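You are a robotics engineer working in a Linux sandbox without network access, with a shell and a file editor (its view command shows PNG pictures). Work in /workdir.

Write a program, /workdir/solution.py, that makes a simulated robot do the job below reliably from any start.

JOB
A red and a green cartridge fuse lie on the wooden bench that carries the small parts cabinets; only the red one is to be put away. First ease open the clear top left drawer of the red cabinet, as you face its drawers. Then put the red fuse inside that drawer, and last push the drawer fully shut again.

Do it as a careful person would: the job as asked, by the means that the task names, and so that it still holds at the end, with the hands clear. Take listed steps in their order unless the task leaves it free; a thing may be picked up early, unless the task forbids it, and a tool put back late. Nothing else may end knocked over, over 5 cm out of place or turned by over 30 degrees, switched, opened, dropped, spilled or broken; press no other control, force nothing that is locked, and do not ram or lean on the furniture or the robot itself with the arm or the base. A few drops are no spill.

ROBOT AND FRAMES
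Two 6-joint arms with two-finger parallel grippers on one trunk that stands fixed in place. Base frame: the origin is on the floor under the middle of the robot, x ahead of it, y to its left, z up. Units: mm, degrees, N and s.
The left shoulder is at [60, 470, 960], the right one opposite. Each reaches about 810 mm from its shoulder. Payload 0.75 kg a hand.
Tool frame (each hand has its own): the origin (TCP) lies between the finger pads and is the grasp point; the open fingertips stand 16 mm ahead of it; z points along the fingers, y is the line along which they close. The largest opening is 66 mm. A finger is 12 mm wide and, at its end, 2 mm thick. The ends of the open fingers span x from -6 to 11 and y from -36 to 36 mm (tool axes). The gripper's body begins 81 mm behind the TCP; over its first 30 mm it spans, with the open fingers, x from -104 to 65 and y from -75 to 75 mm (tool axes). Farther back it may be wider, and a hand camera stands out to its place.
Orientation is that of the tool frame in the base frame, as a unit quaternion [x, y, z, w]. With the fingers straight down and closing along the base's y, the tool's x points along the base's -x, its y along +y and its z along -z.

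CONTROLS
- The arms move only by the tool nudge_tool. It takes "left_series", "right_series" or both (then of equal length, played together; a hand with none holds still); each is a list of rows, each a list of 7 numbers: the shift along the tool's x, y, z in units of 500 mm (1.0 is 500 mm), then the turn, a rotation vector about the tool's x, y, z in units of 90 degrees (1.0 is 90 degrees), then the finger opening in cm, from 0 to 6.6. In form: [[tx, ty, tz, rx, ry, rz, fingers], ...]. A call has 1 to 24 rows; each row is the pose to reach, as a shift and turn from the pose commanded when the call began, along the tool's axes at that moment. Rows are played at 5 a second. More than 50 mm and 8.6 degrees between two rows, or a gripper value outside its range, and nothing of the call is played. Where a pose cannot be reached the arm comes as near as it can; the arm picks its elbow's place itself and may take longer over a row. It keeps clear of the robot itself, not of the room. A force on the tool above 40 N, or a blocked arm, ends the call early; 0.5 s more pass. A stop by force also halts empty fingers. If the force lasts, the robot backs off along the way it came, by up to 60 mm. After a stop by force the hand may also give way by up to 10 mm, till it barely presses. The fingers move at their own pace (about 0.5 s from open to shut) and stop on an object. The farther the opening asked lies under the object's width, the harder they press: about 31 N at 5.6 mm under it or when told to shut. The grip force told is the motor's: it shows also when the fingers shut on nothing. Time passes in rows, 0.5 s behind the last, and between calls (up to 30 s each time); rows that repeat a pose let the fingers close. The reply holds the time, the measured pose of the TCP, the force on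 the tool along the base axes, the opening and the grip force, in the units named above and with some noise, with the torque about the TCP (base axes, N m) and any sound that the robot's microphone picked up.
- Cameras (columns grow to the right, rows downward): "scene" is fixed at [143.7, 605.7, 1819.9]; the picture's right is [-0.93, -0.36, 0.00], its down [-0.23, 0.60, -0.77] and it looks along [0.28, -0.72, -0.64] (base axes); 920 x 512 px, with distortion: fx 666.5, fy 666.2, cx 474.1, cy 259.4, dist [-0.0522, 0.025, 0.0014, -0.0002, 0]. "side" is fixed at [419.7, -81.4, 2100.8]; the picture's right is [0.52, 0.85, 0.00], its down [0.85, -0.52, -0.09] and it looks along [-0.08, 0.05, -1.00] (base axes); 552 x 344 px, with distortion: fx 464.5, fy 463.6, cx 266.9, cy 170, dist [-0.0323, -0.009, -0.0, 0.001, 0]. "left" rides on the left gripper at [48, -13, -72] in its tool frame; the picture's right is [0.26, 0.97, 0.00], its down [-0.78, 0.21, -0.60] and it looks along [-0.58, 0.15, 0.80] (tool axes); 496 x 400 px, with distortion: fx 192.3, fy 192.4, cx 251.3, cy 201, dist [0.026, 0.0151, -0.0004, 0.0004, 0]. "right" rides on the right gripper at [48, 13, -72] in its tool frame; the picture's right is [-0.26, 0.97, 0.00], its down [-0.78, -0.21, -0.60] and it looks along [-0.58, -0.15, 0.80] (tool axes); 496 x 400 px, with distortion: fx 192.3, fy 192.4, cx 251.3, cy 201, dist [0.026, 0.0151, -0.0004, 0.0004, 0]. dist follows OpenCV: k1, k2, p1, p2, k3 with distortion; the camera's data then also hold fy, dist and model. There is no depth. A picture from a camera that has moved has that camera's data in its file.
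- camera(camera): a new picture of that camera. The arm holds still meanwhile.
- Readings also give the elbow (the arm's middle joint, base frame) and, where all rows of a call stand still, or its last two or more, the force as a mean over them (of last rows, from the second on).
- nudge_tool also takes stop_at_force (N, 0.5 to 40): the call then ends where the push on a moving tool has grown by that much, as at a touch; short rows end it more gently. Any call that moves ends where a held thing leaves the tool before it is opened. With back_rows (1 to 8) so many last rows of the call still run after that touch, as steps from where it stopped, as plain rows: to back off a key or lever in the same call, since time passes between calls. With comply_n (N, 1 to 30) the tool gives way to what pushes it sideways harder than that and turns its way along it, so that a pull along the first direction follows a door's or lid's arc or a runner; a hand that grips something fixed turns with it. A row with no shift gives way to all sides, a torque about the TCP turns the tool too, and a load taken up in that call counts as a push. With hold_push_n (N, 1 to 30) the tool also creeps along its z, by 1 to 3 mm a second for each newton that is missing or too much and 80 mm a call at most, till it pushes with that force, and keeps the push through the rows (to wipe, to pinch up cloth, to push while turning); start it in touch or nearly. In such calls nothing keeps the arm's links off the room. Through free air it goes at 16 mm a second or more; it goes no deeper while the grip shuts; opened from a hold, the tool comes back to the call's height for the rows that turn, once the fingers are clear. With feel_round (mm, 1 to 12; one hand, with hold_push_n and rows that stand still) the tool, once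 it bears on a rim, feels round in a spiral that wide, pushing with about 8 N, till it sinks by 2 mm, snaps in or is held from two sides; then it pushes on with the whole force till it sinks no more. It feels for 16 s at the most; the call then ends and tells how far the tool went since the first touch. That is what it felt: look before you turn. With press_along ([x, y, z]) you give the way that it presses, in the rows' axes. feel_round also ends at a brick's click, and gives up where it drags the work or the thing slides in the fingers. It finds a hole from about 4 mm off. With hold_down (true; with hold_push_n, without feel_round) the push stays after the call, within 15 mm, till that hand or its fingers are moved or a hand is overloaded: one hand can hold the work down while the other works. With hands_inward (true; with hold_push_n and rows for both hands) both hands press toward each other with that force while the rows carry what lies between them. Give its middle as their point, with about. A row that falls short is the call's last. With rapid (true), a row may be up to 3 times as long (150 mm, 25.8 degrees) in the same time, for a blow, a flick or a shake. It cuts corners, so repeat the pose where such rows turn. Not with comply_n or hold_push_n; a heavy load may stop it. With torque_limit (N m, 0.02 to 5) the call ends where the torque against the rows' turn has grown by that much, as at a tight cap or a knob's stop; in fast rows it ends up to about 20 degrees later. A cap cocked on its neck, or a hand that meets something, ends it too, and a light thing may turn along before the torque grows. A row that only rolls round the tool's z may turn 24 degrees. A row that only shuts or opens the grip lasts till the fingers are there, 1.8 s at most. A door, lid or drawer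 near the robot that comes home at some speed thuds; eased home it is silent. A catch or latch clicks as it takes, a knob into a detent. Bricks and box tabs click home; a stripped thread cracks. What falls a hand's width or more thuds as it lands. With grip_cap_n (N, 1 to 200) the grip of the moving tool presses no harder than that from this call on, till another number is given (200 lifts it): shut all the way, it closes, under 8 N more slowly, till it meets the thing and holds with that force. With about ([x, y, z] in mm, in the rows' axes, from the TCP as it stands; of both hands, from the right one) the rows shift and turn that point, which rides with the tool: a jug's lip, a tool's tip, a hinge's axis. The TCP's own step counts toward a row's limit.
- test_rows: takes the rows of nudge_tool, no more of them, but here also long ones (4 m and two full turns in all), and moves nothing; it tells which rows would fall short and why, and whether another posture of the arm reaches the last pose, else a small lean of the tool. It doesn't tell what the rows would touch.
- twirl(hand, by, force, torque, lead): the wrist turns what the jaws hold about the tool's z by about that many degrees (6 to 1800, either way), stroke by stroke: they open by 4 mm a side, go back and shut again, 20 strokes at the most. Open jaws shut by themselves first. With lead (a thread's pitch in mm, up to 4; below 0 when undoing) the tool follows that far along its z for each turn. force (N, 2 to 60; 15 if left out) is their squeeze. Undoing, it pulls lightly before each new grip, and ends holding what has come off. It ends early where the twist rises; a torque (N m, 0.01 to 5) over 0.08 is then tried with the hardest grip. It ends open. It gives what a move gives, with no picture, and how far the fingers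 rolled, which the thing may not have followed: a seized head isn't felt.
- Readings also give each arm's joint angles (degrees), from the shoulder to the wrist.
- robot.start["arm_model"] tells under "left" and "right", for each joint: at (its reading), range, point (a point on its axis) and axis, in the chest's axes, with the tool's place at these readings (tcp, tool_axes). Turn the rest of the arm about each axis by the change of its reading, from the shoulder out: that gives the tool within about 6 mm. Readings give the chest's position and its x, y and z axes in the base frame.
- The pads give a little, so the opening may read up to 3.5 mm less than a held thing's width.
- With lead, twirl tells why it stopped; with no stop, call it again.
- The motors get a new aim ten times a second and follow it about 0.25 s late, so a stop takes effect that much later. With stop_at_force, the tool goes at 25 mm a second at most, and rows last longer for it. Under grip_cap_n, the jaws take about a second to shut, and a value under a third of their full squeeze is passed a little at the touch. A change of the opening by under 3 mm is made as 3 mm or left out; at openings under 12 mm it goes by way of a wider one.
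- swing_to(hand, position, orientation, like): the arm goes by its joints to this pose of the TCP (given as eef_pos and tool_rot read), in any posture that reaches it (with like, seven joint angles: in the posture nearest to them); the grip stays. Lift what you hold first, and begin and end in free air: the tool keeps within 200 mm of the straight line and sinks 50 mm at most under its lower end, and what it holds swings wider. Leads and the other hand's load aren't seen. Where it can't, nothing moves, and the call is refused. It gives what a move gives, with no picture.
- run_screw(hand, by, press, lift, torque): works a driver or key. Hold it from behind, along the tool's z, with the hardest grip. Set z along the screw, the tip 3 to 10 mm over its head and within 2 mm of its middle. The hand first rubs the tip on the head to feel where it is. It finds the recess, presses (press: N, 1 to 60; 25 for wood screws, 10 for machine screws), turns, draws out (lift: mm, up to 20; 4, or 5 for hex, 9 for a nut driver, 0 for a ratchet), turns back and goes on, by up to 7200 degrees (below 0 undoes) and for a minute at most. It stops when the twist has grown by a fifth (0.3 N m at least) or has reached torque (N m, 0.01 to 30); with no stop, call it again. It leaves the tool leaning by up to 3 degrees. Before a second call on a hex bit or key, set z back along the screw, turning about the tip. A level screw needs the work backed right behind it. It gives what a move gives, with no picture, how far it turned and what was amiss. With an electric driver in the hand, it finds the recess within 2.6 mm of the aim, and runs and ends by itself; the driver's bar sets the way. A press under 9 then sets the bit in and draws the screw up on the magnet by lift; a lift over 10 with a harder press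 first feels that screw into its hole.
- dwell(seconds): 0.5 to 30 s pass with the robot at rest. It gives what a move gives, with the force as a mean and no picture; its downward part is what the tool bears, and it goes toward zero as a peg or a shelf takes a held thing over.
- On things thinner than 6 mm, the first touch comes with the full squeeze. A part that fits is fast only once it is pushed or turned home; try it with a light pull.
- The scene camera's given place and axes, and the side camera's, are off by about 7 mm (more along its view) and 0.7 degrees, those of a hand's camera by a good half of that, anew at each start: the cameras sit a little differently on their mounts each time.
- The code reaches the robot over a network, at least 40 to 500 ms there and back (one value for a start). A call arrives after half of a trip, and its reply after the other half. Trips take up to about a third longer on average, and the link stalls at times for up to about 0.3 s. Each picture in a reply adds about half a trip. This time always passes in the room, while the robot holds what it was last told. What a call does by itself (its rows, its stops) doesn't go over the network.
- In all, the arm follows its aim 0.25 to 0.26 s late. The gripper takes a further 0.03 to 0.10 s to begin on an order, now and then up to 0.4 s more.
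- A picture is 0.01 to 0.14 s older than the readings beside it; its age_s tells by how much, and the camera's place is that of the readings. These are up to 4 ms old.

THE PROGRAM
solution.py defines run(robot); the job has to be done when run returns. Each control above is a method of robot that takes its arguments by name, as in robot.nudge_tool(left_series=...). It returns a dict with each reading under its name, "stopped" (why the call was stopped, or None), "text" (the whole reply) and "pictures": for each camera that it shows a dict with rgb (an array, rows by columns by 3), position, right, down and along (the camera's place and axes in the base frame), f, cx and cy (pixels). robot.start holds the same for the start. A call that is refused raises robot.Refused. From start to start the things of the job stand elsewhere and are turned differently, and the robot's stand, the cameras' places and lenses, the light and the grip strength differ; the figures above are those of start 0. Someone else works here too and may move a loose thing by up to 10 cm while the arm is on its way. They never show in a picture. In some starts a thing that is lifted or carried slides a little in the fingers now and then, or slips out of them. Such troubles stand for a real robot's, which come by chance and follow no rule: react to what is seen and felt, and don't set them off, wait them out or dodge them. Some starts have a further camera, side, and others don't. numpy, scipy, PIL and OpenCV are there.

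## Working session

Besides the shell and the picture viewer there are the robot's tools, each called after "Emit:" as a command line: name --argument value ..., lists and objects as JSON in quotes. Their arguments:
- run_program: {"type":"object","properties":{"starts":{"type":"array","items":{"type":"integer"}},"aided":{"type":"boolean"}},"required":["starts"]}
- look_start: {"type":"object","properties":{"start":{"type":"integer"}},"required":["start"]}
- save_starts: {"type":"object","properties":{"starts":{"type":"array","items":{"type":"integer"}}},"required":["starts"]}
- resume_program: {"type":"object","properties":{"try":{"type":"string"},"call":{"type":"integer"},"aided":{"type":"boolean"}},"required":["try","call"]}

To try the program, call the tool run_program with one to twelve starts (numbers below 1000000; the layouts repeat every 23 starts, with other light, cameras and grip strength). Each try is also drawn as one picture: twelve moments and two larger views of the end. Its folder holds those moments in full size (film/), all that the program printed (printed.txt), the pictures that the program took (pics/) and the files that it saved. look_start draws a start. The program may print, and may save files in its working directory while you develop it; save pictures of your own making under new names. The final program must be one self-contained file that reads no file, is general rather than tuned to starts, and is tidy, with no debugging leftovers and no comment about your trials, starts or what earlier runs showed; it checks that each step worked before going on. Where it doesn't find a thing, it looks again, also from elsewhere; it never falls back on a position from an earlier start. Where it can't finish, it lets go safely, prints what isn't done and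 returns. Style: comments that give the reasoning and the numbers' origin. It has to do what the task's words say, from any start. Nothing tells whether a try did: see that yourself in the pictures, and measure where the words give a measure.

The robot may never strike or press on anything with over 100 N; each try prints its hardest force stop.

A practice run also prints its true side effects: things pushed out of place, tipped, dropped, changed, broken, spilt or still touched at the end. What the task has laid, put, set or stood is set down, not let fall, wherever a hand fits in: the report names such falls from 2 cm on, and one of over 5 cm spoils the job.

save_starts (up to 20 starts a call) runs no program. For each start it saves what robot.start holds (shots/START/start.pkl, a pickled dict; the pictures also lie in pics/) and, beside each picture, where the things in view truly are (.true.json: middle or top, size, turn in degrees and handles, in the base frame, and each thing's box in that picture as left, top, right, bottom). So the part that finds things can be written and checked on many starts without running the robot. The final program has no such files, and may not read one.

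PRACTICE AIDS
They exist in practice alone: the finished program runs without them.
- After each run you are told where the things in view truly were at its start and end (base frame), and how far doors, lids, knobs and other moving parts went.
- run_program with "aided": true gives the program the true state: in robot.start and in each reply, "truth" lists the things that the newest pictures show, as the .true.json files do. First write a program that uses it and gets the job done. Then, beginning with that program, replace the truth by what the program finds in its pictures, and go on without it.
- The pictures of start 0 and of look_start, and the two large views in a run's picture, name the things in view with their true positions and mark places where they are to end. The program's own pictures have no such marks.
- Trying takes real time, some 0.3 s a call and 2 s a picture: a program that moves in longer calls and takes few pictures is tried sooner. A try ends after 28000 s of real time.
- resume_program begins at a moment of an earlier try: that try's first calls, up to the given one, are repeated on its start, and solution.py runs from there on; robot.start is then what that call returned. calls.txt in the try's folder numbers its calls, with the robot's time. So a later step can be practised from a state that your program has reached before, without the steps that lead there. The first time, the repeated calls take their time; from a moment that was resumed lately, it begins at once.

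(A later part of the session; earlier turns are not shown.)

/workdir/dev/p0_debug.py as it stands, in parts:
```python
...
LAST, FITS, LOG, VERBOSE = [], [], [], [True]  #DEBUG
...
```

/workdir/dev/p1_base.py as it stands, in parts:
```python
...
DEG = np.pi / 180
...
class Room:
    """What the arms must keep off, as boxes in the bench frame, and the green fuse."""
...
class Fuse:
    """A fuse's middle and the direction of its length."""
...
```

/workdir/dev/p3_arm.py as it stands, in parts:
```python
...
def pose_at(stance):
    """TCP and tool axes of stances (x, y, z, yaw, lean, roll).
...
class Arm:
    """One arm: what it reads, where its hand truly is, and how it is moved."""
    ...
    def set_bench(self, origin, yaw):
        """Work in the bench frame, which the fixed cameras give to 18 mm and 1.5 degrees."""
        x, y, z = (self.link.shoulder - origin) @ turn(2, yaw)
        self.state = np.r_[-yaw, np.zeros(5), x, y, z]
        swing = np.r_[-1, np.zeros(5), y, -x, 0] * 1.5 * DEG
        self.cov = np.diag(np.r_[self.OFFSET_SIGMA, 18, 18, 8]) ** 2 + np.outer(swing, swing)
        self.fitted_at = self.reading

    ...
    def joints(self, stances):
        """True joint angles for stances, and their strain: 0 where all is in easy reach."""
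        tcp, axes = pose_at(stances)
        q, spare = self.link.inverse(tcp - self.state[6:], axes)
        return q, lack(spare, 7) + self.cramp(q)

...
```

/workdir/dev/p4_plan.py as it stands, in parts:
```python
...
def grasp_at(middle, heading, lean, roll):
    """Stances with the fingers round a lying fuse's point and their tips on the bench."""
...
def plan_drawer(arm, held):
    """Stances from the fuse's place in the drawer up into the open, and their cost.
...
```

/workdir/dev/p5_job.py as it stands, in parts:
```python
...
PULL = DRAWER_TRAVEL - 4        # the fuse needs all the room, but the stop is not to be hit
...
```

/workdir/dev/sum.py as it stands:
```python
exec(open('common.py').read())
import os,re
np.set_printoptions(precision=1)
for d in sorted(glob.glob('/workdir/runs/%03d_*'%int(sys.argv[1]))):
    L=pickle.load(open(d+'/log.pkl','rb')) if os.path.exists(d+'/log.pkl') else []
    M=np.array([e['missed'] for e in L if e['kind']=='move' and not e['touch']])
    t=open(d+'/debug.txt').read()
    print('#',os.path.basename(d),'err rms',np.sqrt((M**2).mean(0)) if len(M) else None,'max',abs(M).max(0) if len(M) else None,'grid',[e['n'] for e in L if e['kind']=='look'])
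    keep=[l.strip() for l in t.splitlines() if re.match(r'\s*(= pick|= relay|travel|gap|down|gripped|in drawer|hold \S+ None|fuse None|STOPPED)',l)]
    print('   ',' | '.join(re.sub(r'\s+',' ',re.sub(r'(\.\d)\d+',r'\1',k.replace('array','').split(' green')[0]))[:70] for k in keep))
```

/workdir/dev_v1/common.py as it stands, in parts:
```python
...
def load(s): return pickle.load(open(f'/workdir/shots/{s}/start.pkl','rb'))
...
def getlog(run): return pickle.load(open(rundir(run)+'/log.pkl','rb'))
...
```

```bash
cd /workdir/dev && python sum.py 12; cat ../runs/012_start9/debug.txt | cut -c1-200 | tail -75
```

```text
# 012_start2 err rms [0.7 1.  0.8] max [1.9 2.5 1.8] grid [206, 129, 108, 74, 0, 86, 0, 0, 62, 0, 0, 57, 37, 54, 152, 148, 85, 86]
    travel 2.7 121.3 2.6 | fuse None [(0.9, 0.2, True)] | = pick right True [-108.1 12.3 -249.8] [14.9 40. 0. ] | fuse None [(0.4, 0.0, True)] | fuse None [(0.4, 0.0, True)] | = pick right True [-132.2 -87. -246.6] [15.5 39.5 -0.1] | gripped 16.6 [ 2.1 -0.7 1.2] | STOPPED stopped in row 5 (right hand): the held thing left the tool; t | = pick right True [-133.5 -105. -255.6] [25.1 39.3 0.2] | gripped 16.6 [0.6 0.5 1.3] | down [ 0.4 0.4 -0.1] | in drawer (([-50.3, 7.6, -22.9]), 3) [(0.9, 0.2, True)] | gap -0.1 True
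# 012_start9 err rms [0.6 0.8 1.2] max [1.5 2.4 3. ] grid [194, 245, 92, 63, 55, 0, 0, 81, 64, 0, 64, 0, 0, 71, 75, 54, 98, 66, 129, 105, 52, 45]
    travel 2.6 122.0 2.6 | fuse None [(0.3, 0.1, True)] | = pick left True [-113.2 -16.5 -249.7] [339.1 40.2 -0.2] | gripped 16.5 [ 1.4 -1.2 2.2] | = relay to [-113.5 -7.1 -245.8] [329.5 40. 0. ] | = pick left True [-116.1 20. -252.9] [329.8 39.6 0.1] | gripped 16.5 [1.8 0.1 2.6] | down [-0.5 -0.7 -3.8] | STOPPED stopped in row 1 (left hand): the force on the tool passed its | in drawer None [(0.2, 0.3, True)] | in drawer None [(0.2, 0.3, True)] | in drawer (([-54.9, -13.4, -23.4]), 173) [(0.9, 0.5, True)] | gap -1.6 True
  look 5 left None at [-145.7    3.4 -211.7] jump [0. 0. 0.] [0. 0. 0.] off [ 0.6  0.1  0.2 -2.1 -0.4 -0.4]
  fuse (array([-128.4,   -3.5, -255. ]), 158) [(1.0, 0.96, True)] green [-100.7  158.6 -255.5]
  grasp [-134.8   -0.9 -251.4] [337.7  40.    0. ] 1
    move T [-135.7   -1.3 -248.4] err [ 0.1 -0.8  0.2] trim [-0.2  0.2 -0.1] [ 1.  1. -1.]
    move T [-133.6   -2.2 -249. ] err [ 1.1 -1.3  2.4] trim [-0.2  0.2 -0.1] [ 1.  1. -1.]
    move T [-133.7   -2.4 -249.2] err [ 1.  -1.5  4.8] trim [-0.2  0.2 -0.1] [0. 1. 1.]
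  gripped 16.5 [ 1.4 -1.2  2.2]
  look 6 left None at [-153.8    6.7 -198.8] jump [0. 0. 0.] [0. 0. 0.] off [ 0.6  0.1  0.2 -2.1 -0.4 -0.4]
  hold 16.5 (array([0.6, 0.4, 9.2]), array([45.1,  0.4, 34.9])) [(0.99, 0.96, True)]
  drawer plan left [-53.7  -5.6  -2.1] [-7.3 51.8 -3.1] cost 389 gap -0.8 strain 2.2 fall 14.6
    route 1 gaps 46 20 20 bend 19 dq [  2.2   4.7 -48.8   6.   22.8  11.7] minx -167
  look 7 left 81 at [-72.4  -7.5  74.6] jump [0.6 0.1 0.9] [ 0.7 -0.6 -0.1] off [ 0.6  0.1  0.3 -1.5 -0.5  0.1]
  hold 16.5 (array([2.3, 0.1, 7.2]), array([40.1,  1.3, 40.5])) [(0.72, 0.92, True)]
  drawer plan left [-89.2  -0.2 -12.7] [-0.  53.7 -1. ] cost 935 gap -7.3 strain 0.0 fall 6.9
= relay to [-113.5   -7.1 -245.8] [329.5  40.    0. ]
    route 1 gaps 25 25 78 bend 8 dq [ -9.6 -24.9  58.6  -3.6  -4.2   0.7] minx -222
  look 8 left 64 at [-226.4   78.5  -92.6] jump [-2.7  0.9 -2. ] [-0.4  0.5  0.5] off [ 0.5 -0.1  0.8 -1.9 -0.6 -0.7]
  hold 16.5 (array([2.1, 0.2, 7.1]), array([40.2,  1. , 40.4])) [(0.94, 0.99, True)]
    route 0 gaps 83 39 39 bend 0 dq [ 13.8  18.2  -5.2  -7.  -28.9   2.1] minx -226
    move T [-116.1   21.3 -242.9] err [0.  0.5 0.1] trim [-0.5 -0.   0.3] [ 1.  1. -1.]
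    move T [-115.9   20.1 -246. ] err [-0.7 -0.1 -0.2] trim [-0.5 -0.   0.3] [ 1.  1. -1.]
    move T [-116.    20.9 -249.7] err [-0.8  0.6 -1.4] trim [-0.5 -0.   0.3] [0. 1. 1.]
    move T [-115.8   20.3 -250.5] err [-0.6  0.   0.2] trim [-0.5 -0.   0.3] [0. 1. 1.]
    move T [-115.2   19.5 -250.1] err [ 0.  -0.7  3.2] trim [-0.5 -0.   0.3] [0. 1. 1.]
  look 9 left None at [-133.2   29.7 -192.5] jump [0. 0. 0.] [0. 0. 0.] off [ 0.5 -0.1  0.8 -1.9 -0.6 -0.7]
  fuse (array([-110.1,   16.5, -256.5]), 150) [(0.99, 0.93, True)] green [-102.2  158.2 -253.9]
= pick left True [-116.1   20.  -252.9] [329.8  39.6   0.1]
    route 1 gaps 45 35 52 bend 3 dq [ -0.4 -14.3   3.6 -16.8   8.3  -5.6] minx -179
  look 10 left 64 at [-179.2   54.6 -108.7] jump [ 1.8 -0.5  1.5] [-0.3 -0.4  0.1] off [ 0.7 -0.1  0.7 -1.6 -1.  -0.8]
  fuse (array([-105.3,   15.7, -256.6]), 150) [(0.96, 0.78, True)] green [-102.   157.5 -253.9]
  grasp [-111.1   19.1 -253. ] [330.   39.8   0.1] 0
    route 1 gaps 51 36 36 bend 8 dq [ 1.  17.5 -4.5 18.7 -9.8  4.1] minx -179
  look 11 left None at [-125.2   25.8 -213.5] jump [0. 0. 0.] [0. 0. 0.] off [ 0.7 -0.1  0.7 -1.6 -1.  -0.8]
  fuse (array([-108. ,   15.3, -255.4]), 150) [(0.99, 0.98, True)] green [-102.   157.5 -253.9]
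  grasp [-113.9   18.8 -251.8] [329.6  39.6  -0. ] 1
    move T [-114.3   19.6 -248.2] err [0.5 0.3 0.7] trim [-0.3  0.1  0. ] [ 1.  1. -1.]
    move T [-113.3   17.9 -249.2] err [ 0.6 -0.9  2.6] trim [-0.3  0.1  0. ] [ 1.  1. -1.]
    move T [-113.2   17.9 -249.1] err [ 0.7 -0.9  5.2] trim [-0.3  0.1  0. ] [0. 1. 1.]
  gripped 16.5 [1.8 0.1 2.6]
  look 12 left None at [-130.5   28.4 -198.8] jump [0. 0. 0.] [0. 0. 0.] off [ 0.7 -0.1  0.7 -1.6 -1.  -0.8]
  hold 16.5 (array([-0.2,  0.6,  9.9]), array([45.9, -0.2, 33.7])) [(0.99, 0.97, True)]
  drawer plan left [-56.6  -9.   -0.8] [-9.2 50.4 -4.2] cost 270 gap 0.2 strain 1.8 fall 14.8
    route 1 gaps 44 20 20 bend 23 dq [ -2.6   7.1 -53.7   8.3  29.9  -1.7] minx -159
  look 13 left 71 at [-71.1  -9.8  76.9] jump [0.5 1.2 0.3] [ 0.7  0.1 -0.3] off [ 0.9 -0.2  0.6 -2.  -0.8  0.3]
  hold 16.5 (array([0.4, 0.6, 9.2]), array([44. ,  0.3, 36.2])) [(0.74, 0.92, True)]
  drawer plan left [-60.5  -8.4  -1.1] [-8.4 46.4 -9.2] cost 293 gap -1.0 strain 1.9 fall 15.0
    move T [-65.1 -10.   27.4] err [-0.3  0.6  2.5] trim [-0.7 -0.  -0.2] [ 1.  1. -1.]
  look 14 left 75 at [-65.7 -10.6  25.6] jump [ 0.8  0.  -1.1] [-0.1  0.1  0. ] off [ 1.  -0.1  0.6 -2.1 -0.9  0.3]
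  hold 16.5 (array([0.5, 0.7, 9.1]), array([43.6, -0.2, 36.7])) [(0.92, 0.82, True)]
    move T [-61.   -9.1  -4.9] err [-0.5 -0.7 -3.7] trim [-0.7 -0.  -0.2] [ 1.  1. -1.]
  down [-0.5 -0.7 -3.8]
  STOPPED stopped in row 1 (left hand): the force on the tool passed its limit a [-61. -12.  -3.]
    move T [-72.5  -8.3  84.6] err [-0.6  1.9  7.4] trim [0. 0. 0.] [ 0. -1. -1.]
  look 15 left 54 at [-74.   -8.2  84.8] jump [-0.5  0.5  1. ] [ 0. -0. -0.] off [ 1.  -0.1  0.6 -2.2 -0.8  0.4]
  in drawer None [(0.27, 0.3, True)]
    route 0 gaps 46 46 48 bend 0 dq [-3.6 -4.3  6.8  3.4  0.8 -4.4] minx -107
  look 16 left 98 at [-109.3  -11.1   83.1] jump [-0.6  0.3 -0.5] [-0.  0.  0.] off [ 0.9 -0.3  0.8 -2.1 -0.8  0.2]
  in drawer None [(0.27, 0.3, True)]
    route 0 gaps 44 44 63 bend 0 dq [ 3.6 -4.4  3.8 -2.3 -2.2  3.1] minx -109
  look 17 left 66 at [-92.5  21.8 103.5] jump [-0.   0.3  0.8] [ 0.1 -0.2 -0.1] off [ 0.9 -0.3  0.8 -2.  -0.9  0.4]
  in drawer (array([-54.9, -13.4, -23.4]), 173) [(0.95, 0.59, True)]
== shut_drawer
    route 1 gaps 64 36 48 bend 7 dq [ -19.8    4.9   30.3   51.7   18.5 -137.7] minx -201
  look 18 left 129 at [-200.     0.3   -3.9] jump [ 1.4  2.9 -3.8] [-0.4  0.4  0.8] off [ 1.1 -0.2  1.  -2.5 -0.4 -0.3]
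  look 19 left 105 at [-169.1   -0.9    1.9] jump [ 0.3 -0.   0.3] [-0.1 -0.1 -0.1] off [ 1.1 -0.2  1.  -2.4 -0.4 -0.4]
    move T [-39.1  -0.3  -1.7] err [-0.1 -0.4 -1.7] trim [ 0.   0.2 -1.1] [ 1.  1. -1.]
  look 20 left 52 at [-38.1  -1.7  -0.8] jump [ 1.4 -0.9  0.9] [-0.2 -0.1 -0. ] off [ 0.9 -0.1  0.7 -2.4 -0.3 -0.4]
    move T [-21.1   0.3  -2.2] err [-0.   0.3 -2.2] trim [ 0.   0.2 -1.1] [ 1.  1. -1.]
    move T [-18.5  -0.9  -1.7] err [ 0.  -0.9 -2.1] trim [ 0.   0.2 -1.1] [ 1.  1. -1.]
    move T [-17.    0.2  -1.6] err [-1.   0.2 -1.6] trim [ 0.   0.2 -1.1] [ 1.  1. -1.]
    move T [-16.8  -0.3  -1.3] err [-3.2 -0.2 -1.7] trim [ 0.   0.2 -1.1] [ 1.  1. -1.]
  look 21 left 45 at [-17.3  -1.   -0.8] jump [0.  0.1 0.2] [ 0.  -0.   0.1] off [ 0.9 -0.1  0.7 -2.4 -0.3 -0.3]
  gap -1.650569465645276 True
    move T [-68.6   0.3  -2.3] err [ 0.4  0.3 -2.3] trim [ 0.   0.2 -1.1] [-1. -1.  1.]
    route 1 gaps 36 33 167 bend 6 dq [ 67.2 -55.4  28.2 -96.6  42.    9.8] minx -239
```

View /workdir/runs/012_start9/film.png

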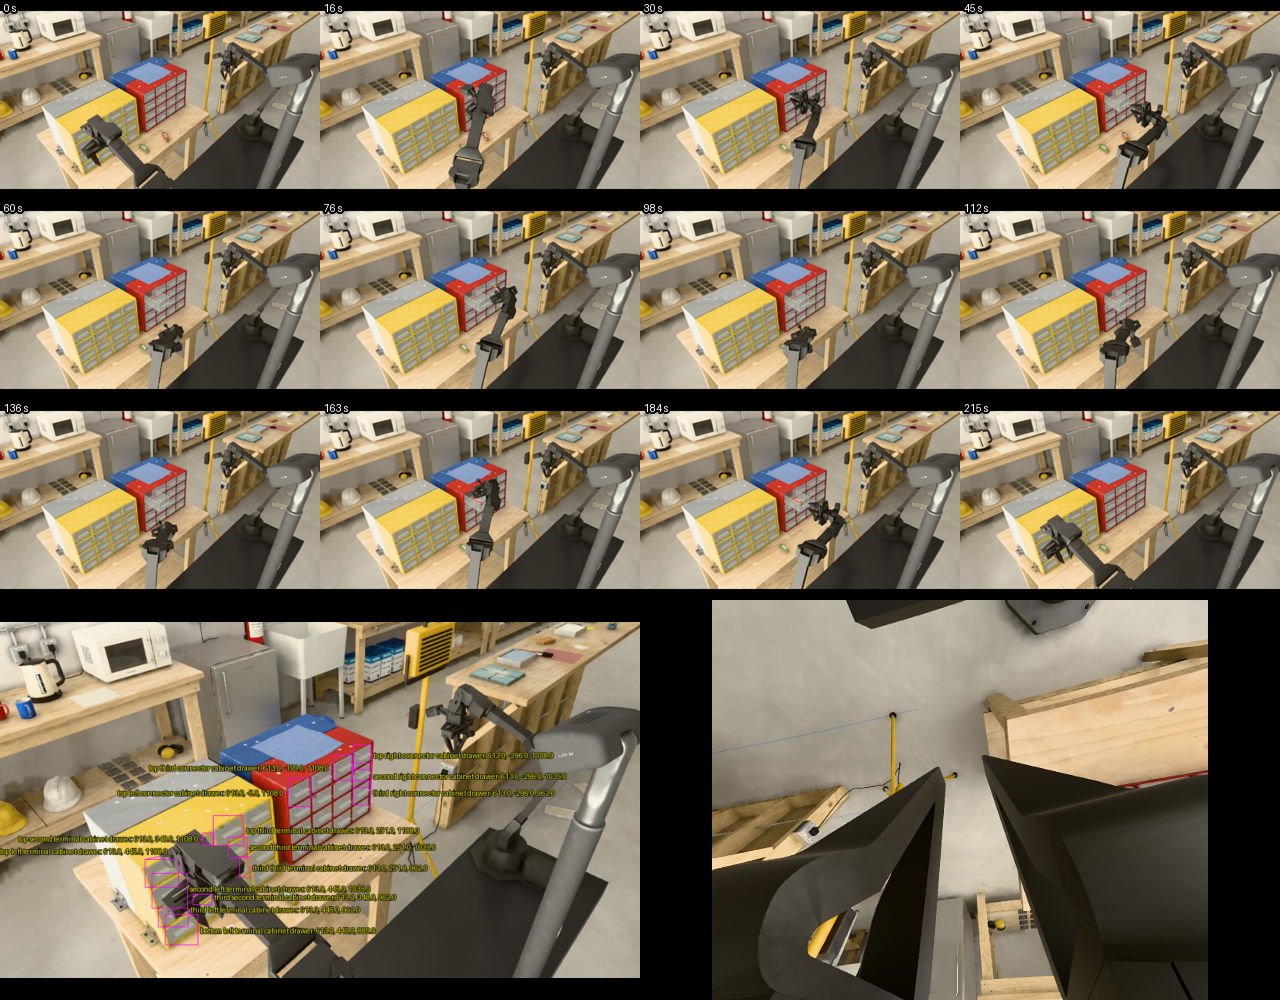

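```bash
cd /workdir; sleep 240; wc -l mock1.txt; grep -c FAIL mock1.txt; grep FAIL mock1.txt | cut -c1-220; tail -5 mock1.txt | cut -c1-200; cat dev/common.py dev/show2.py
```

```text
230 mock1.txt
1
240 10 O[490  -5] red[-34  39] 88 green[-106  207] r  travel=28 arms=480 local=14 eff 1 rows 109 0s FAIL the red fuse lies where no hand can take it
248 18 O[540 -55] red[-104    6] 139 green[-89 179] r r(33) D4(23) travel=20 arms=394 local=-31 x=-140 lower=3 eff 1 rows 341 1s 
249 19 O[590 -55] red[-91 302] 85 green[-99 414] r l(66)>r(47) D14(17) travel=24 arms=368 local=-31 x=-214 lower=0 eff 1 rows 485 3s 
250 20 O[490  -5] red[-113  -75] -15 green[-101  130] r r(78) D9(21) travel=23 arms=380 local=-31 x=-149 lower=1 eff 1 rows 272 1s 
251 21 O[540 -55] red[ -59 -110] -101 green[-94 109] r r(98)>r(93) D4(23) travel=20 arms=509 local=-31 x=-167 lower=3 eff 1 rows 506 2s 
252 22 O[540 -55] red[-112   66] 68 green[-112  242] r r(75) D4(22) travel=19 arms=361 local=-31 x=-144 lower=2 eff 1 rows 450 1s 
import pickle,json,glob,sys,time
for f in sorted(glob.glob('/workdir/dev/p[0-9]_*.py')): exec(open(f).read())
np.set_printoptions(precision=1,suppress=True,linewidth=200)
def load(s): return pickle.load(open(f'/workdir/shots/{s}/start.pkl','rb'))
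def truth(s):
    th=[]
    for f in glob.glob(f'/workdir/shots/{s}/pics/*.true.json'): th+=json.load(open(f))['things']
    return np.array([t for t in th if t['name']=='top left connector cabinet drawer'][0]['handles'][0])+[10,0,0],[t for t in th if t['name']=='cartridge fuse'][0]
def rundir(run):
    if isinstance(run,str) and ':' in run:
        a,b=run.split(':'); return f'/workdir/runs/{int(a):03d}_start{b}'
    return glob.glob(f'/workdir/runs/{int(run):03d}_*')[0]
def getlog(run): return pickle.load(open(rundir(run)+'/log.pkl','rb'))
def looks(run): return [e for e in getlog(run) if e['kind']=='look']
def view_of(e):
    return View(dict(rgb=e['rgb'],position=e['place'],right=e['axes'][:,0],down=e['axes'][:,1],along=e['axes'][:,2],f=e['focus'][0],fy=e['focus'][1],cx=e['centre'][0],cy=e['centre'][1],dist=e['dist']))
def montage(ims,name,cols=3):
    ims=list(ims)
    while len(ims)%cols: ims.append(ims[0]*0)
    cv2.imwrite('/workdir/v/'+name,np.vstack([np.hstack(ims[i:i+cols]) for i in range(0,len(ims),cols)])[...,::-1])
exec(open('common.py').read())
L=looks(sys.argv[1]); ims=[]
for i in map(int,sys.argv[2:]):
    e=L[i]; v=view_of(e); im=cv2.resize(np.clip(e['rgb']*1.0,0,255).astype('uint8'),None,fx=1.5,fy=1.5)
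    t=e['travel']; f=DRAWER_FRONT-t
    segs=[((f,-44,27),(f,44,27)),((f,-44,27),(0,-44,27)),((f,44,27),(0,44,27)),((f,-44,-34),(f,44,-34)),((f-14,-29,0),(f-14,29,0))]
    for a,b in segs:
        uv,seen=v.project(np.linspace(a,b,25))
        for p in uv[seen]*1.5: cv2.circle(im,(int(p[0]),int(p[1])),1,(0,0,255),-1)
    cv2.putText(im,f"{i} n={e['n']}",(4,590),0,.6,(0,255,0),2); ims.append(im[100:600,100:650])
    print(i,e['reading']/DEG,e['pose'][0])
montage(ims,'a.png',3)
```

```bash
cd /workdir/dev; cat > t7.py <<'E'
exec(open('common.py').read())
np.set_printoptions(precision=2)
for run in sys.argv[1:]:
    for e in getlog(run):
        if e['kind']=='move' and e['goal'][2]<30*DEG:
            print(run,'T' if e['touch'] else ' ',e['goal']/DEG,(e['reading']-e['goal'])/DEG,e['way'][:3],-e['missed'].round(1),e['held'])
E
python t7.py 12:9 12:2 10:3 10:5 | cut -c1-190; grep -o 'D[0-9]*([0-9]*)' ../mock1.txt | sort | uniq -c | sort -k2 | awk '{printf "%s x%s  ", $2,$1}'; echo; grep -o 'lower=[-0-9]*' ../mock1.txt | sort | uniq -c
```

```text
12:9   [-62.19 -45.88  25.13  47.87  64.53 125.61] [ 0.02 -0.13  0.35 -0.14 -0.16 -0.13] [ 1. -1. -0.] [-0.2 -0.2 -1.1] True
12:9   [-61.13 -46.28  24.7   43.11  63.44 128.1 ] [ 0.02  0.35 -0.58 -0.25  0.3   0.34] [1. 1. 1.] [ 0.3 -0.6 -0.8] True
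12:9   [-61.13 -46.38  24.7   42.21  63.44 123.36] [ 0.05 -0.36  0.36 -0.21 -0.05 -0.07] [ 0. -1.  0.] [-0.6  1.1  1. ] True
12:9 T [-60.13 -40.83  20.31  37.93  70.13 124.88] [-0.02  0.1  -0.66 -0.03  0.43  0.22] [ 1.  1. -1.] [-0.3  0.6  2.5] True
12:9 T [-58.45 -36.6   13.92  31.54  75.87 128.72] [-0.1   0.06  0.51  0.13 -0.09 -0.03] [ 1.  1. -1.] [-0.5 -0.7 -3.7] True
12:9 T [-61.22 -46.37  24.52  42.38  63.54 123.48] [ 0.08 -0.15 -1.04 -0.39  0.4   0.59] [ 0. -1. -1.] [-0.6  1.9  7.4] False
12:2   [  54.84  -49.59   24.82  -30.16   77.07 -136.8 ] [-0.02  0.78 -1.53  0.18  1.08 -0.38] [-1.  1. -1.] [ 0.2  0.2 -0.1] True
12:2 T [  53.53  -45.46   24.05  -26.34   81.28 -133.2 ] [-0.14  0.72 -1.37  0.23  0.79 -0.56] [-1.  1. -1.] [ 1.1  0.1 -0.2] True
12:2 T [  52.58  -42.58   23.09  -25.36   82.18 -131.57] [-0.03  0.52 -0.99  0.11  0.56 -0.36] [-1.  1. -1.] [ 0.4  0.5 -0.1] True
12:2 T [  54.96  -49.59   25.21  -30.85   76.37 -134.05] [ 0.04 -0.14 -0.49  0.03  0.02 -0.18] [ 1. -1. -1.] [-0.7 -0.1  4.6] False
10:3   [  73.32  -23.32   26.28  -28.12   56.63 -126.69] [ 0.01  0.24 -0.28 -0.11  0.04  0.3 ] [-1.  1. -1.] [ 0.3  0.4 -0.8] False
10:3   [  73.03  -21.     24.9   -28.36   55.75 -126.04] [ 0.09 -0.19  0.62 -0.35 -0.19  0.34] [-1.  1. -1.] [-0.6 -0.8 -1.3] False
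10:3 T [  72.52  -17.44   22.03  -28.36   54.89 -126.04] [ 0.14  0.05 -0.65 -0.13  0.3   0.06] [-1.  1. -1.] [-0.6  1.5  3.6] False
10:3 T [  72.45  -16.94   21.57  -28.36   54.89 -126.04] [ 0.04 -0.12 -0.41  0.27  0.38 -0.22] [-1.  1. -1.] [-0.7  0.6  3.4] False
10:3   [  73.72  -24.97   27.2   -28.15   57.53 -126.35] [-0.04  0.02 -0.15  0.31  0.28 -0.28] [ 1. -1.  1.] [-0.2 -0.5  0. ] True
10:3   [  64.53  -45.5    16.38  -35.01   81.84 -126.96] [ 0.08  0.93 -0.69  0.03  0.4  -0.19] [-1.  1.  1.] [ 0.4  2.8 -5.9] True
10:3   [  64.2   -45.69   18.1   -35.33   80.15 -125.37] [ 0.08  0.65 -0.6  -0.11  0.29 -0.05] [-1. -1.  1.] [ 0.4  1.7 -3.1] True
10:3   [  64.2   -45.69   18.1   -35.33   80.15 -125.37] [ 0.04  0.59 -0.46  0.03  0.23 -0.15] [0. 0. 0.] [ 0.4  1.7 -3.5] True
10:3   [  64.2   -45.69   18.1   -35.33   80.15 -125.37] [ 0.03  0.41 -0.26 -0.    0.24 -0.04] [0. 0. 0.] [ 0.3  0.9 -2.9] True
10:3   [  64.2   -45.69   18.1   -35.33   80.15 -125.37] [-0.02 -0.12  0.58  0.09 -0.16  0.03] [0. 0. 0.] [-0.   0.1 -2.3] True
10:3 T [  63.19  -41.42   17.06  -31.66   85.17 -123.16] [ 0.02 -0.17 -0.18 -0.04  0.65 -0.23] [-1.  1.  1.] [-1.1 -2.2  1.9] True
10:3   [  63.27  -40.66   15.44  -31.66   85.96 -123.6 ] [-0.    0.14 -1.03  0.07  0.85 -0.4 ] [ 1.  1. -1.] [-0.9 -1.5  3.4] True
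10:3   [  63.27  -40.66   15.44  -31.66   85.96 -123.6 ] [ 0.01 -0.08 -0.61 -0.01  0.6  -0.39] [0. 0. 0.] [-0.9 -1.6  3.6] True
10:3   [  63.27  -40.66   15.44  -31.66   85.96 -123.6 ] [-0.02  0.11 -1.66  0.04  1.02 -0.54] [0. 0. 0.] [-0.9 -2.1  7.4] True
10:3   [  63.27  -40.66   15.44  -31.66   85.96 -123.6 ] [-0.    0.17 -1.65 -0.03  0.89 -0.61] [0. 0. 0.] [-0.6 -1.6  7.1] True
10:3 T [  61.74  -38.65   15.47  -29.     86.47 -123.3 ] [ 0.1  -0.14  0.93 -0.19 -0.56  0.27] [-1.  1.  1.] [-0.1  0.9 -3.2] True
10:3 T [  64.27  -44.99   16.63  -35.24   80.84 -125.81] [ 0.   -0.56  1.27 -0.16 -0.52  0.76] [ 1. -1.  1.] [-0.1 -0.7 -1.1] False
10:5   [-56.64 -25.99  24.13  28.9   79.71  61.8 ] [-0.01 -0.26  0.64  0.   -0.35 -0.07] [ 1.  1. -1.] [-0.4  0.3 -0.8] False
10:5   [-58.28 -20.67  21.06  38.08  83.11  60.82] [ 0.01  0.11 -0.75 -0.02  0.34  0.28] [-1.  1. -1.] [ 0.5 -0.6  2.9] False
10:5 T [-57.58 -19.23  22.41  38.33  80.47  59.68] [-0.15 -0.75  1.27  0.31 -0.55 -0.36] [1. 1. 1.] [-1.2 -0.   1.6] False
10:5 T [-57.48 -19.01  22.52  38.33  80.15  59.68] [-0.25 -0.79  0.81  0.28 -0.08  0.02] [1. 1. 1.] [-2.  -0.5  4.4] False
10:5   [-59.21 -21.68  17.62  37.84  87.22  62.78] [-0.06 -0.57  1.02  0.14 -0.48 -0.11] [-1. -1. -1.] [-0.5  0.2  0.8] True
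D10(18) x1  D10(19) x3  D10(21) x4  D12(17) x1  D13(16) x1  D13(17) x1  D13(18) x1  D14(13) x1  D14(14) x1  D14(15) x7  D14(16) x5  D14(17) x12  D14(18) x2  D15(14) x4  D15(15) x1  D15(16) x3  D2(36) x1  D3(22) x7  D3(23) x1  D3(33) x1  D3(34) x3  D3(35) x1  D3(36) x1  D3(39) x1  D3(40) x1  D3(73) x2  D4(22) x45  D4(23) x18  D4(31) x2  D4(32) x1  D4(33) x2  D4(37) x2  D4(38) x1  D4(70) x1  D4(71) x2  D4(72) x1  D5(21) x1  D5(22) x3  D5(23) x6  D5(29) x1  D5(35) x1  D5(36) x1  D5(69) x2  D5(72) x1  D6(18) x1  D6(19) x1  D6(20) x3  D6(21) x3  D7(17) x2  D7(18) x3  D7(19) x2  D7(20) x1  D7(21) x3  D7(22) x2  D8(17) x1  D8(18) x4  D8(19) x1  D8(20) x10  D8(21) x2  D9(18) x4  D9(19) x10  D9(20) x13  D9(21) x4  D9(64) x1  
      8 lower=-1
     17 lower=0
     63 lower=1
     80 lower=2
     59 lower=3
      1 lower=4
      1 lower=5
```

```bash
cd /workdir/dev; python show2.py 12:9 13 14 15
```

```text
13 [-61.2 -46.   24.1  42.7  63.8 128.4] [-71.1  -9.8  76.9]
14 [-60.3 -40.7  19.5  37.8  70.8 125. ] [-65.7 -10.6  25.6]
15 [-61.2 -46.6  23.8  41.9  63.9 123.9] [-74.   -8.2  84.8]
```

View /workdir/v/a.png

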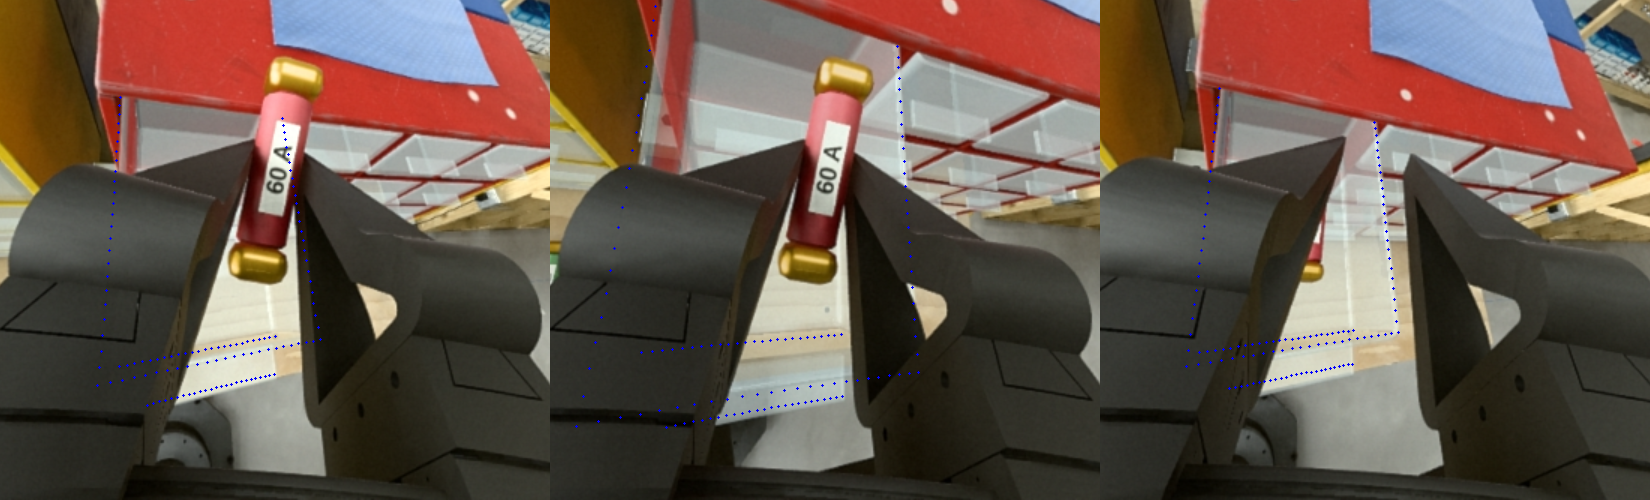

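```bash
cd /workdir/dev; cat > t8.py <<'E'
exec(open('common.py').read())
VERBOSE[0]=0
R={}
def debug_plan(arm, stance, cost, gap, strain, fall): R['r']=(cost,gap,fall,arm.joints(stance)[0][2]/DEG,stance)
class FR:
    def __init__(s,st): s.start=st
st=load(0); room=Room(); room.travel=PULL
arms=[Arm(FR(st),n,room) for n in ('right','left')]
def hold(L,s):
    g=grasp_at(np.zeros(3),0.,L*DEG,0.); t,a=pose_at(g)
    return Fuse((np.array([-s,0,0])-t)@a,np.array([1,0,0])@a)
DROP_OPENING=float(sys.argv[1])
for L,s in ((40,0),(40,15),(30,0),(30,15),(30,22),(20,15),(20,22),(50,0),(50,-15),(35,18)):
    out=''
    for O,k in (((540,-5),0),((540,-55),0),((590,-55),0),((490,-5),0),((540,-255),0)):
        arms[k].set_bench(np.array([*O,1123.]),0.)
        rs=[]
        for _ in range(2):
            plan_drawer(arms[k],hold(L,s)); rs.append(R['r'])
        r=min(rs,key=lambda r:r[0])
        out+=' | c%3.0f g%4.1f f%2.0f b%2.0f l%2.0f'%(*r[:4],r[4][4]/DEG)
    print(L,s,out,flush=True)
E
python t8.py 25; python t8.py 22
```

```text
40 0  | c244 g 0.5 f15 b16 l45 | c 46 g 2.5 f 5 b23 l36 | c147 g 0.8 f14 b17 l42 | c 80 g 0.9 f 9 b21 l39 | c 35 g 3.2 f 5 b71 l34
40 15  | c167 g 0.5 f14 b17 l50 | c 42 g 2.6 f 5 b23 l39 | c120 g 2.1 f14 b19 l49 | c 66 g 2.6 f10 b22 l44 | c 34 g 3.0 f 4 b71 l36
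30 0  | c257 g 0.1 f14 b16 l47 | c 47 g 2.7 f 5 b23 l36 | c143 g 0.7 f14 b18 l44 | c 69 g 1.2 f 9 b22 l37 | c 27 g 4.9 f 9 b55 l17
30 15  | c177 g 0.3 f14 b17 l48 | c 43 g 2.7 f 6 b23 l38 | c 98 g 1.6 f13 b20 l48 | c 60 g 2.0 f 9 b23 l43 | c 30 g 3.1 f 1 b66 l30
30 22  | c132 g 0.6 f13 b17 l48 | c 40 g 3.1 f 7 b24 l39 | c 80 g 2.4 f12 b22 l49 | c 59 g 2.4 f10 b23 l43 | c 30 g 3.0 f 1 b64 l30
20 15  | c300 g 0.5 f17 b16 l47 | c 55 g 2.6 f10 b24 l35 | c178 g 0.2 f15 b17 l44 | c 82 g 2.2 f14 b22 l41 | c 22 g 4.4 f 7 b40 l11
20 22  | c222 g-0.3 f16 b17 l45 | c 58 g 3.0 f12 b24 l39 | c136 g 0.7 f15 b18 l44 | c 78 g 3.3 f14 b21 l42 | c 23 g 3.7 f 4 b45 l17
50 0  | c313 g-1.3 f15 b15 l46 | c 53 g 2.6 f 8 b25 l39 | c146 g 0.6 f14 b17 l43 | c 86 g 1.6 f10 b19 l40 | c 51 g 2.9 f 9 b74 l37
50 -15  | c576 g-1.9 f11 b12 l44 | c 76 g 2.6 f11 b21 l34 | c202 g 0.3 f14 b17 l41 | c112 g 1.0 f10 b20 l36 | c 53 g 4.8 f13 b67 l30
35 18  | c135 g 0.6 f14 b18 l50 | c 38 g 2.9 f 4 b24 l39 | c 99 g 1.6 f14 b21 l50 | c 57 g 2.7 f 8 b22 l44 | c 31 g 3.0 f 2 b70 l34
40 0  | c211 g-0.2 f15 b16 l44 | c 26 g 4.0 f 4 b23 l36 | c127 g 1.5 f14 b17 l42 | c 62 g 3.2 f10 b20 l40 | c 17 g 4.5 f 4 b72 l35
40 15  | c160 g 1.5 f14 b17 l52 | c 21 g 4.3 f 5 b24 l39 | c 93 g 3.1 f14 b20 l49 | c 46 g 4.0 f 8 b21 l43 | c 15 g 4.5 f 3 b71 l36
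30 0  | c211 g 0.6 f14 b16 l46 | c 24 g 3.6 f 4 b23 l34 | c120 g 2.1 f14 b18 l44 | c 50 g 2.7 f 9 b21 l38 | c 12 g 4.6 f 2 b68 l29
30 15  | c138 g 1.1 f14 b17 l46 | c 23 g 3.9 f 5 b25 l36 | c 76 g 3.4 f13 b20 l50 | c 39 g 3.4 f 9 b24 l43 | c 12 g 4.5 f 1 b66 l30
30 22  | c108 g 1.0 f13 b18 l49 | c 23 g 4.4 f 6 b25 l39 | c 63 g 3.6 f13 b22 l50 | c 35 g 3.5 f 8 b24 l42 | c 12 g 4.6 f 1 b66 l30
20 15  | c198 g 0.0 f16 b16 l45 | c 36 g 4.3 f10 b23 l35 | c142 g 0.7 f15 b17 l43 | c 64 g 2.6 f12 b21 l37 | c  9 g 5.3 f 4 b50 l16
20 22  | c179 g-0.2 f15 b17 l44 | c 45 g 4.6 f12 b24 l39 | c127 g 1.1 f15 b17 l44 | c 71 g 3.4 f14 b21 l42 | c  9 g 4.9 f 2 b49 l19
50 0  | c238 g 0.7 f15 b17 l47 | c 33 g 3.8 f 8 b25 l39 | c124 g 1.4 f13 b17 l43 | c 61 g 3.4 f12 b22 l40 | c 30 g 4.4 f 8 b75 l38
50 -15  | c350 g-1.6 f12 b15 l42 | c 61 g 3.7 f11 b21 l34 | c189 g-0.0 f14 b18 l42 | c 95 g 1.6 f11 b21 l36 | c 42 g 5.7 f13 b68 l31
35 18  | c106 g 2.5 f14 b20 l52 | c 18 g 4.2 f 4 b24 l40 | c 75 g 3.3 f11 b20 l49 | c 37 g 4.0 f 6 b22 l43 | c 12 g 4.6 f 2 b72 l35
```

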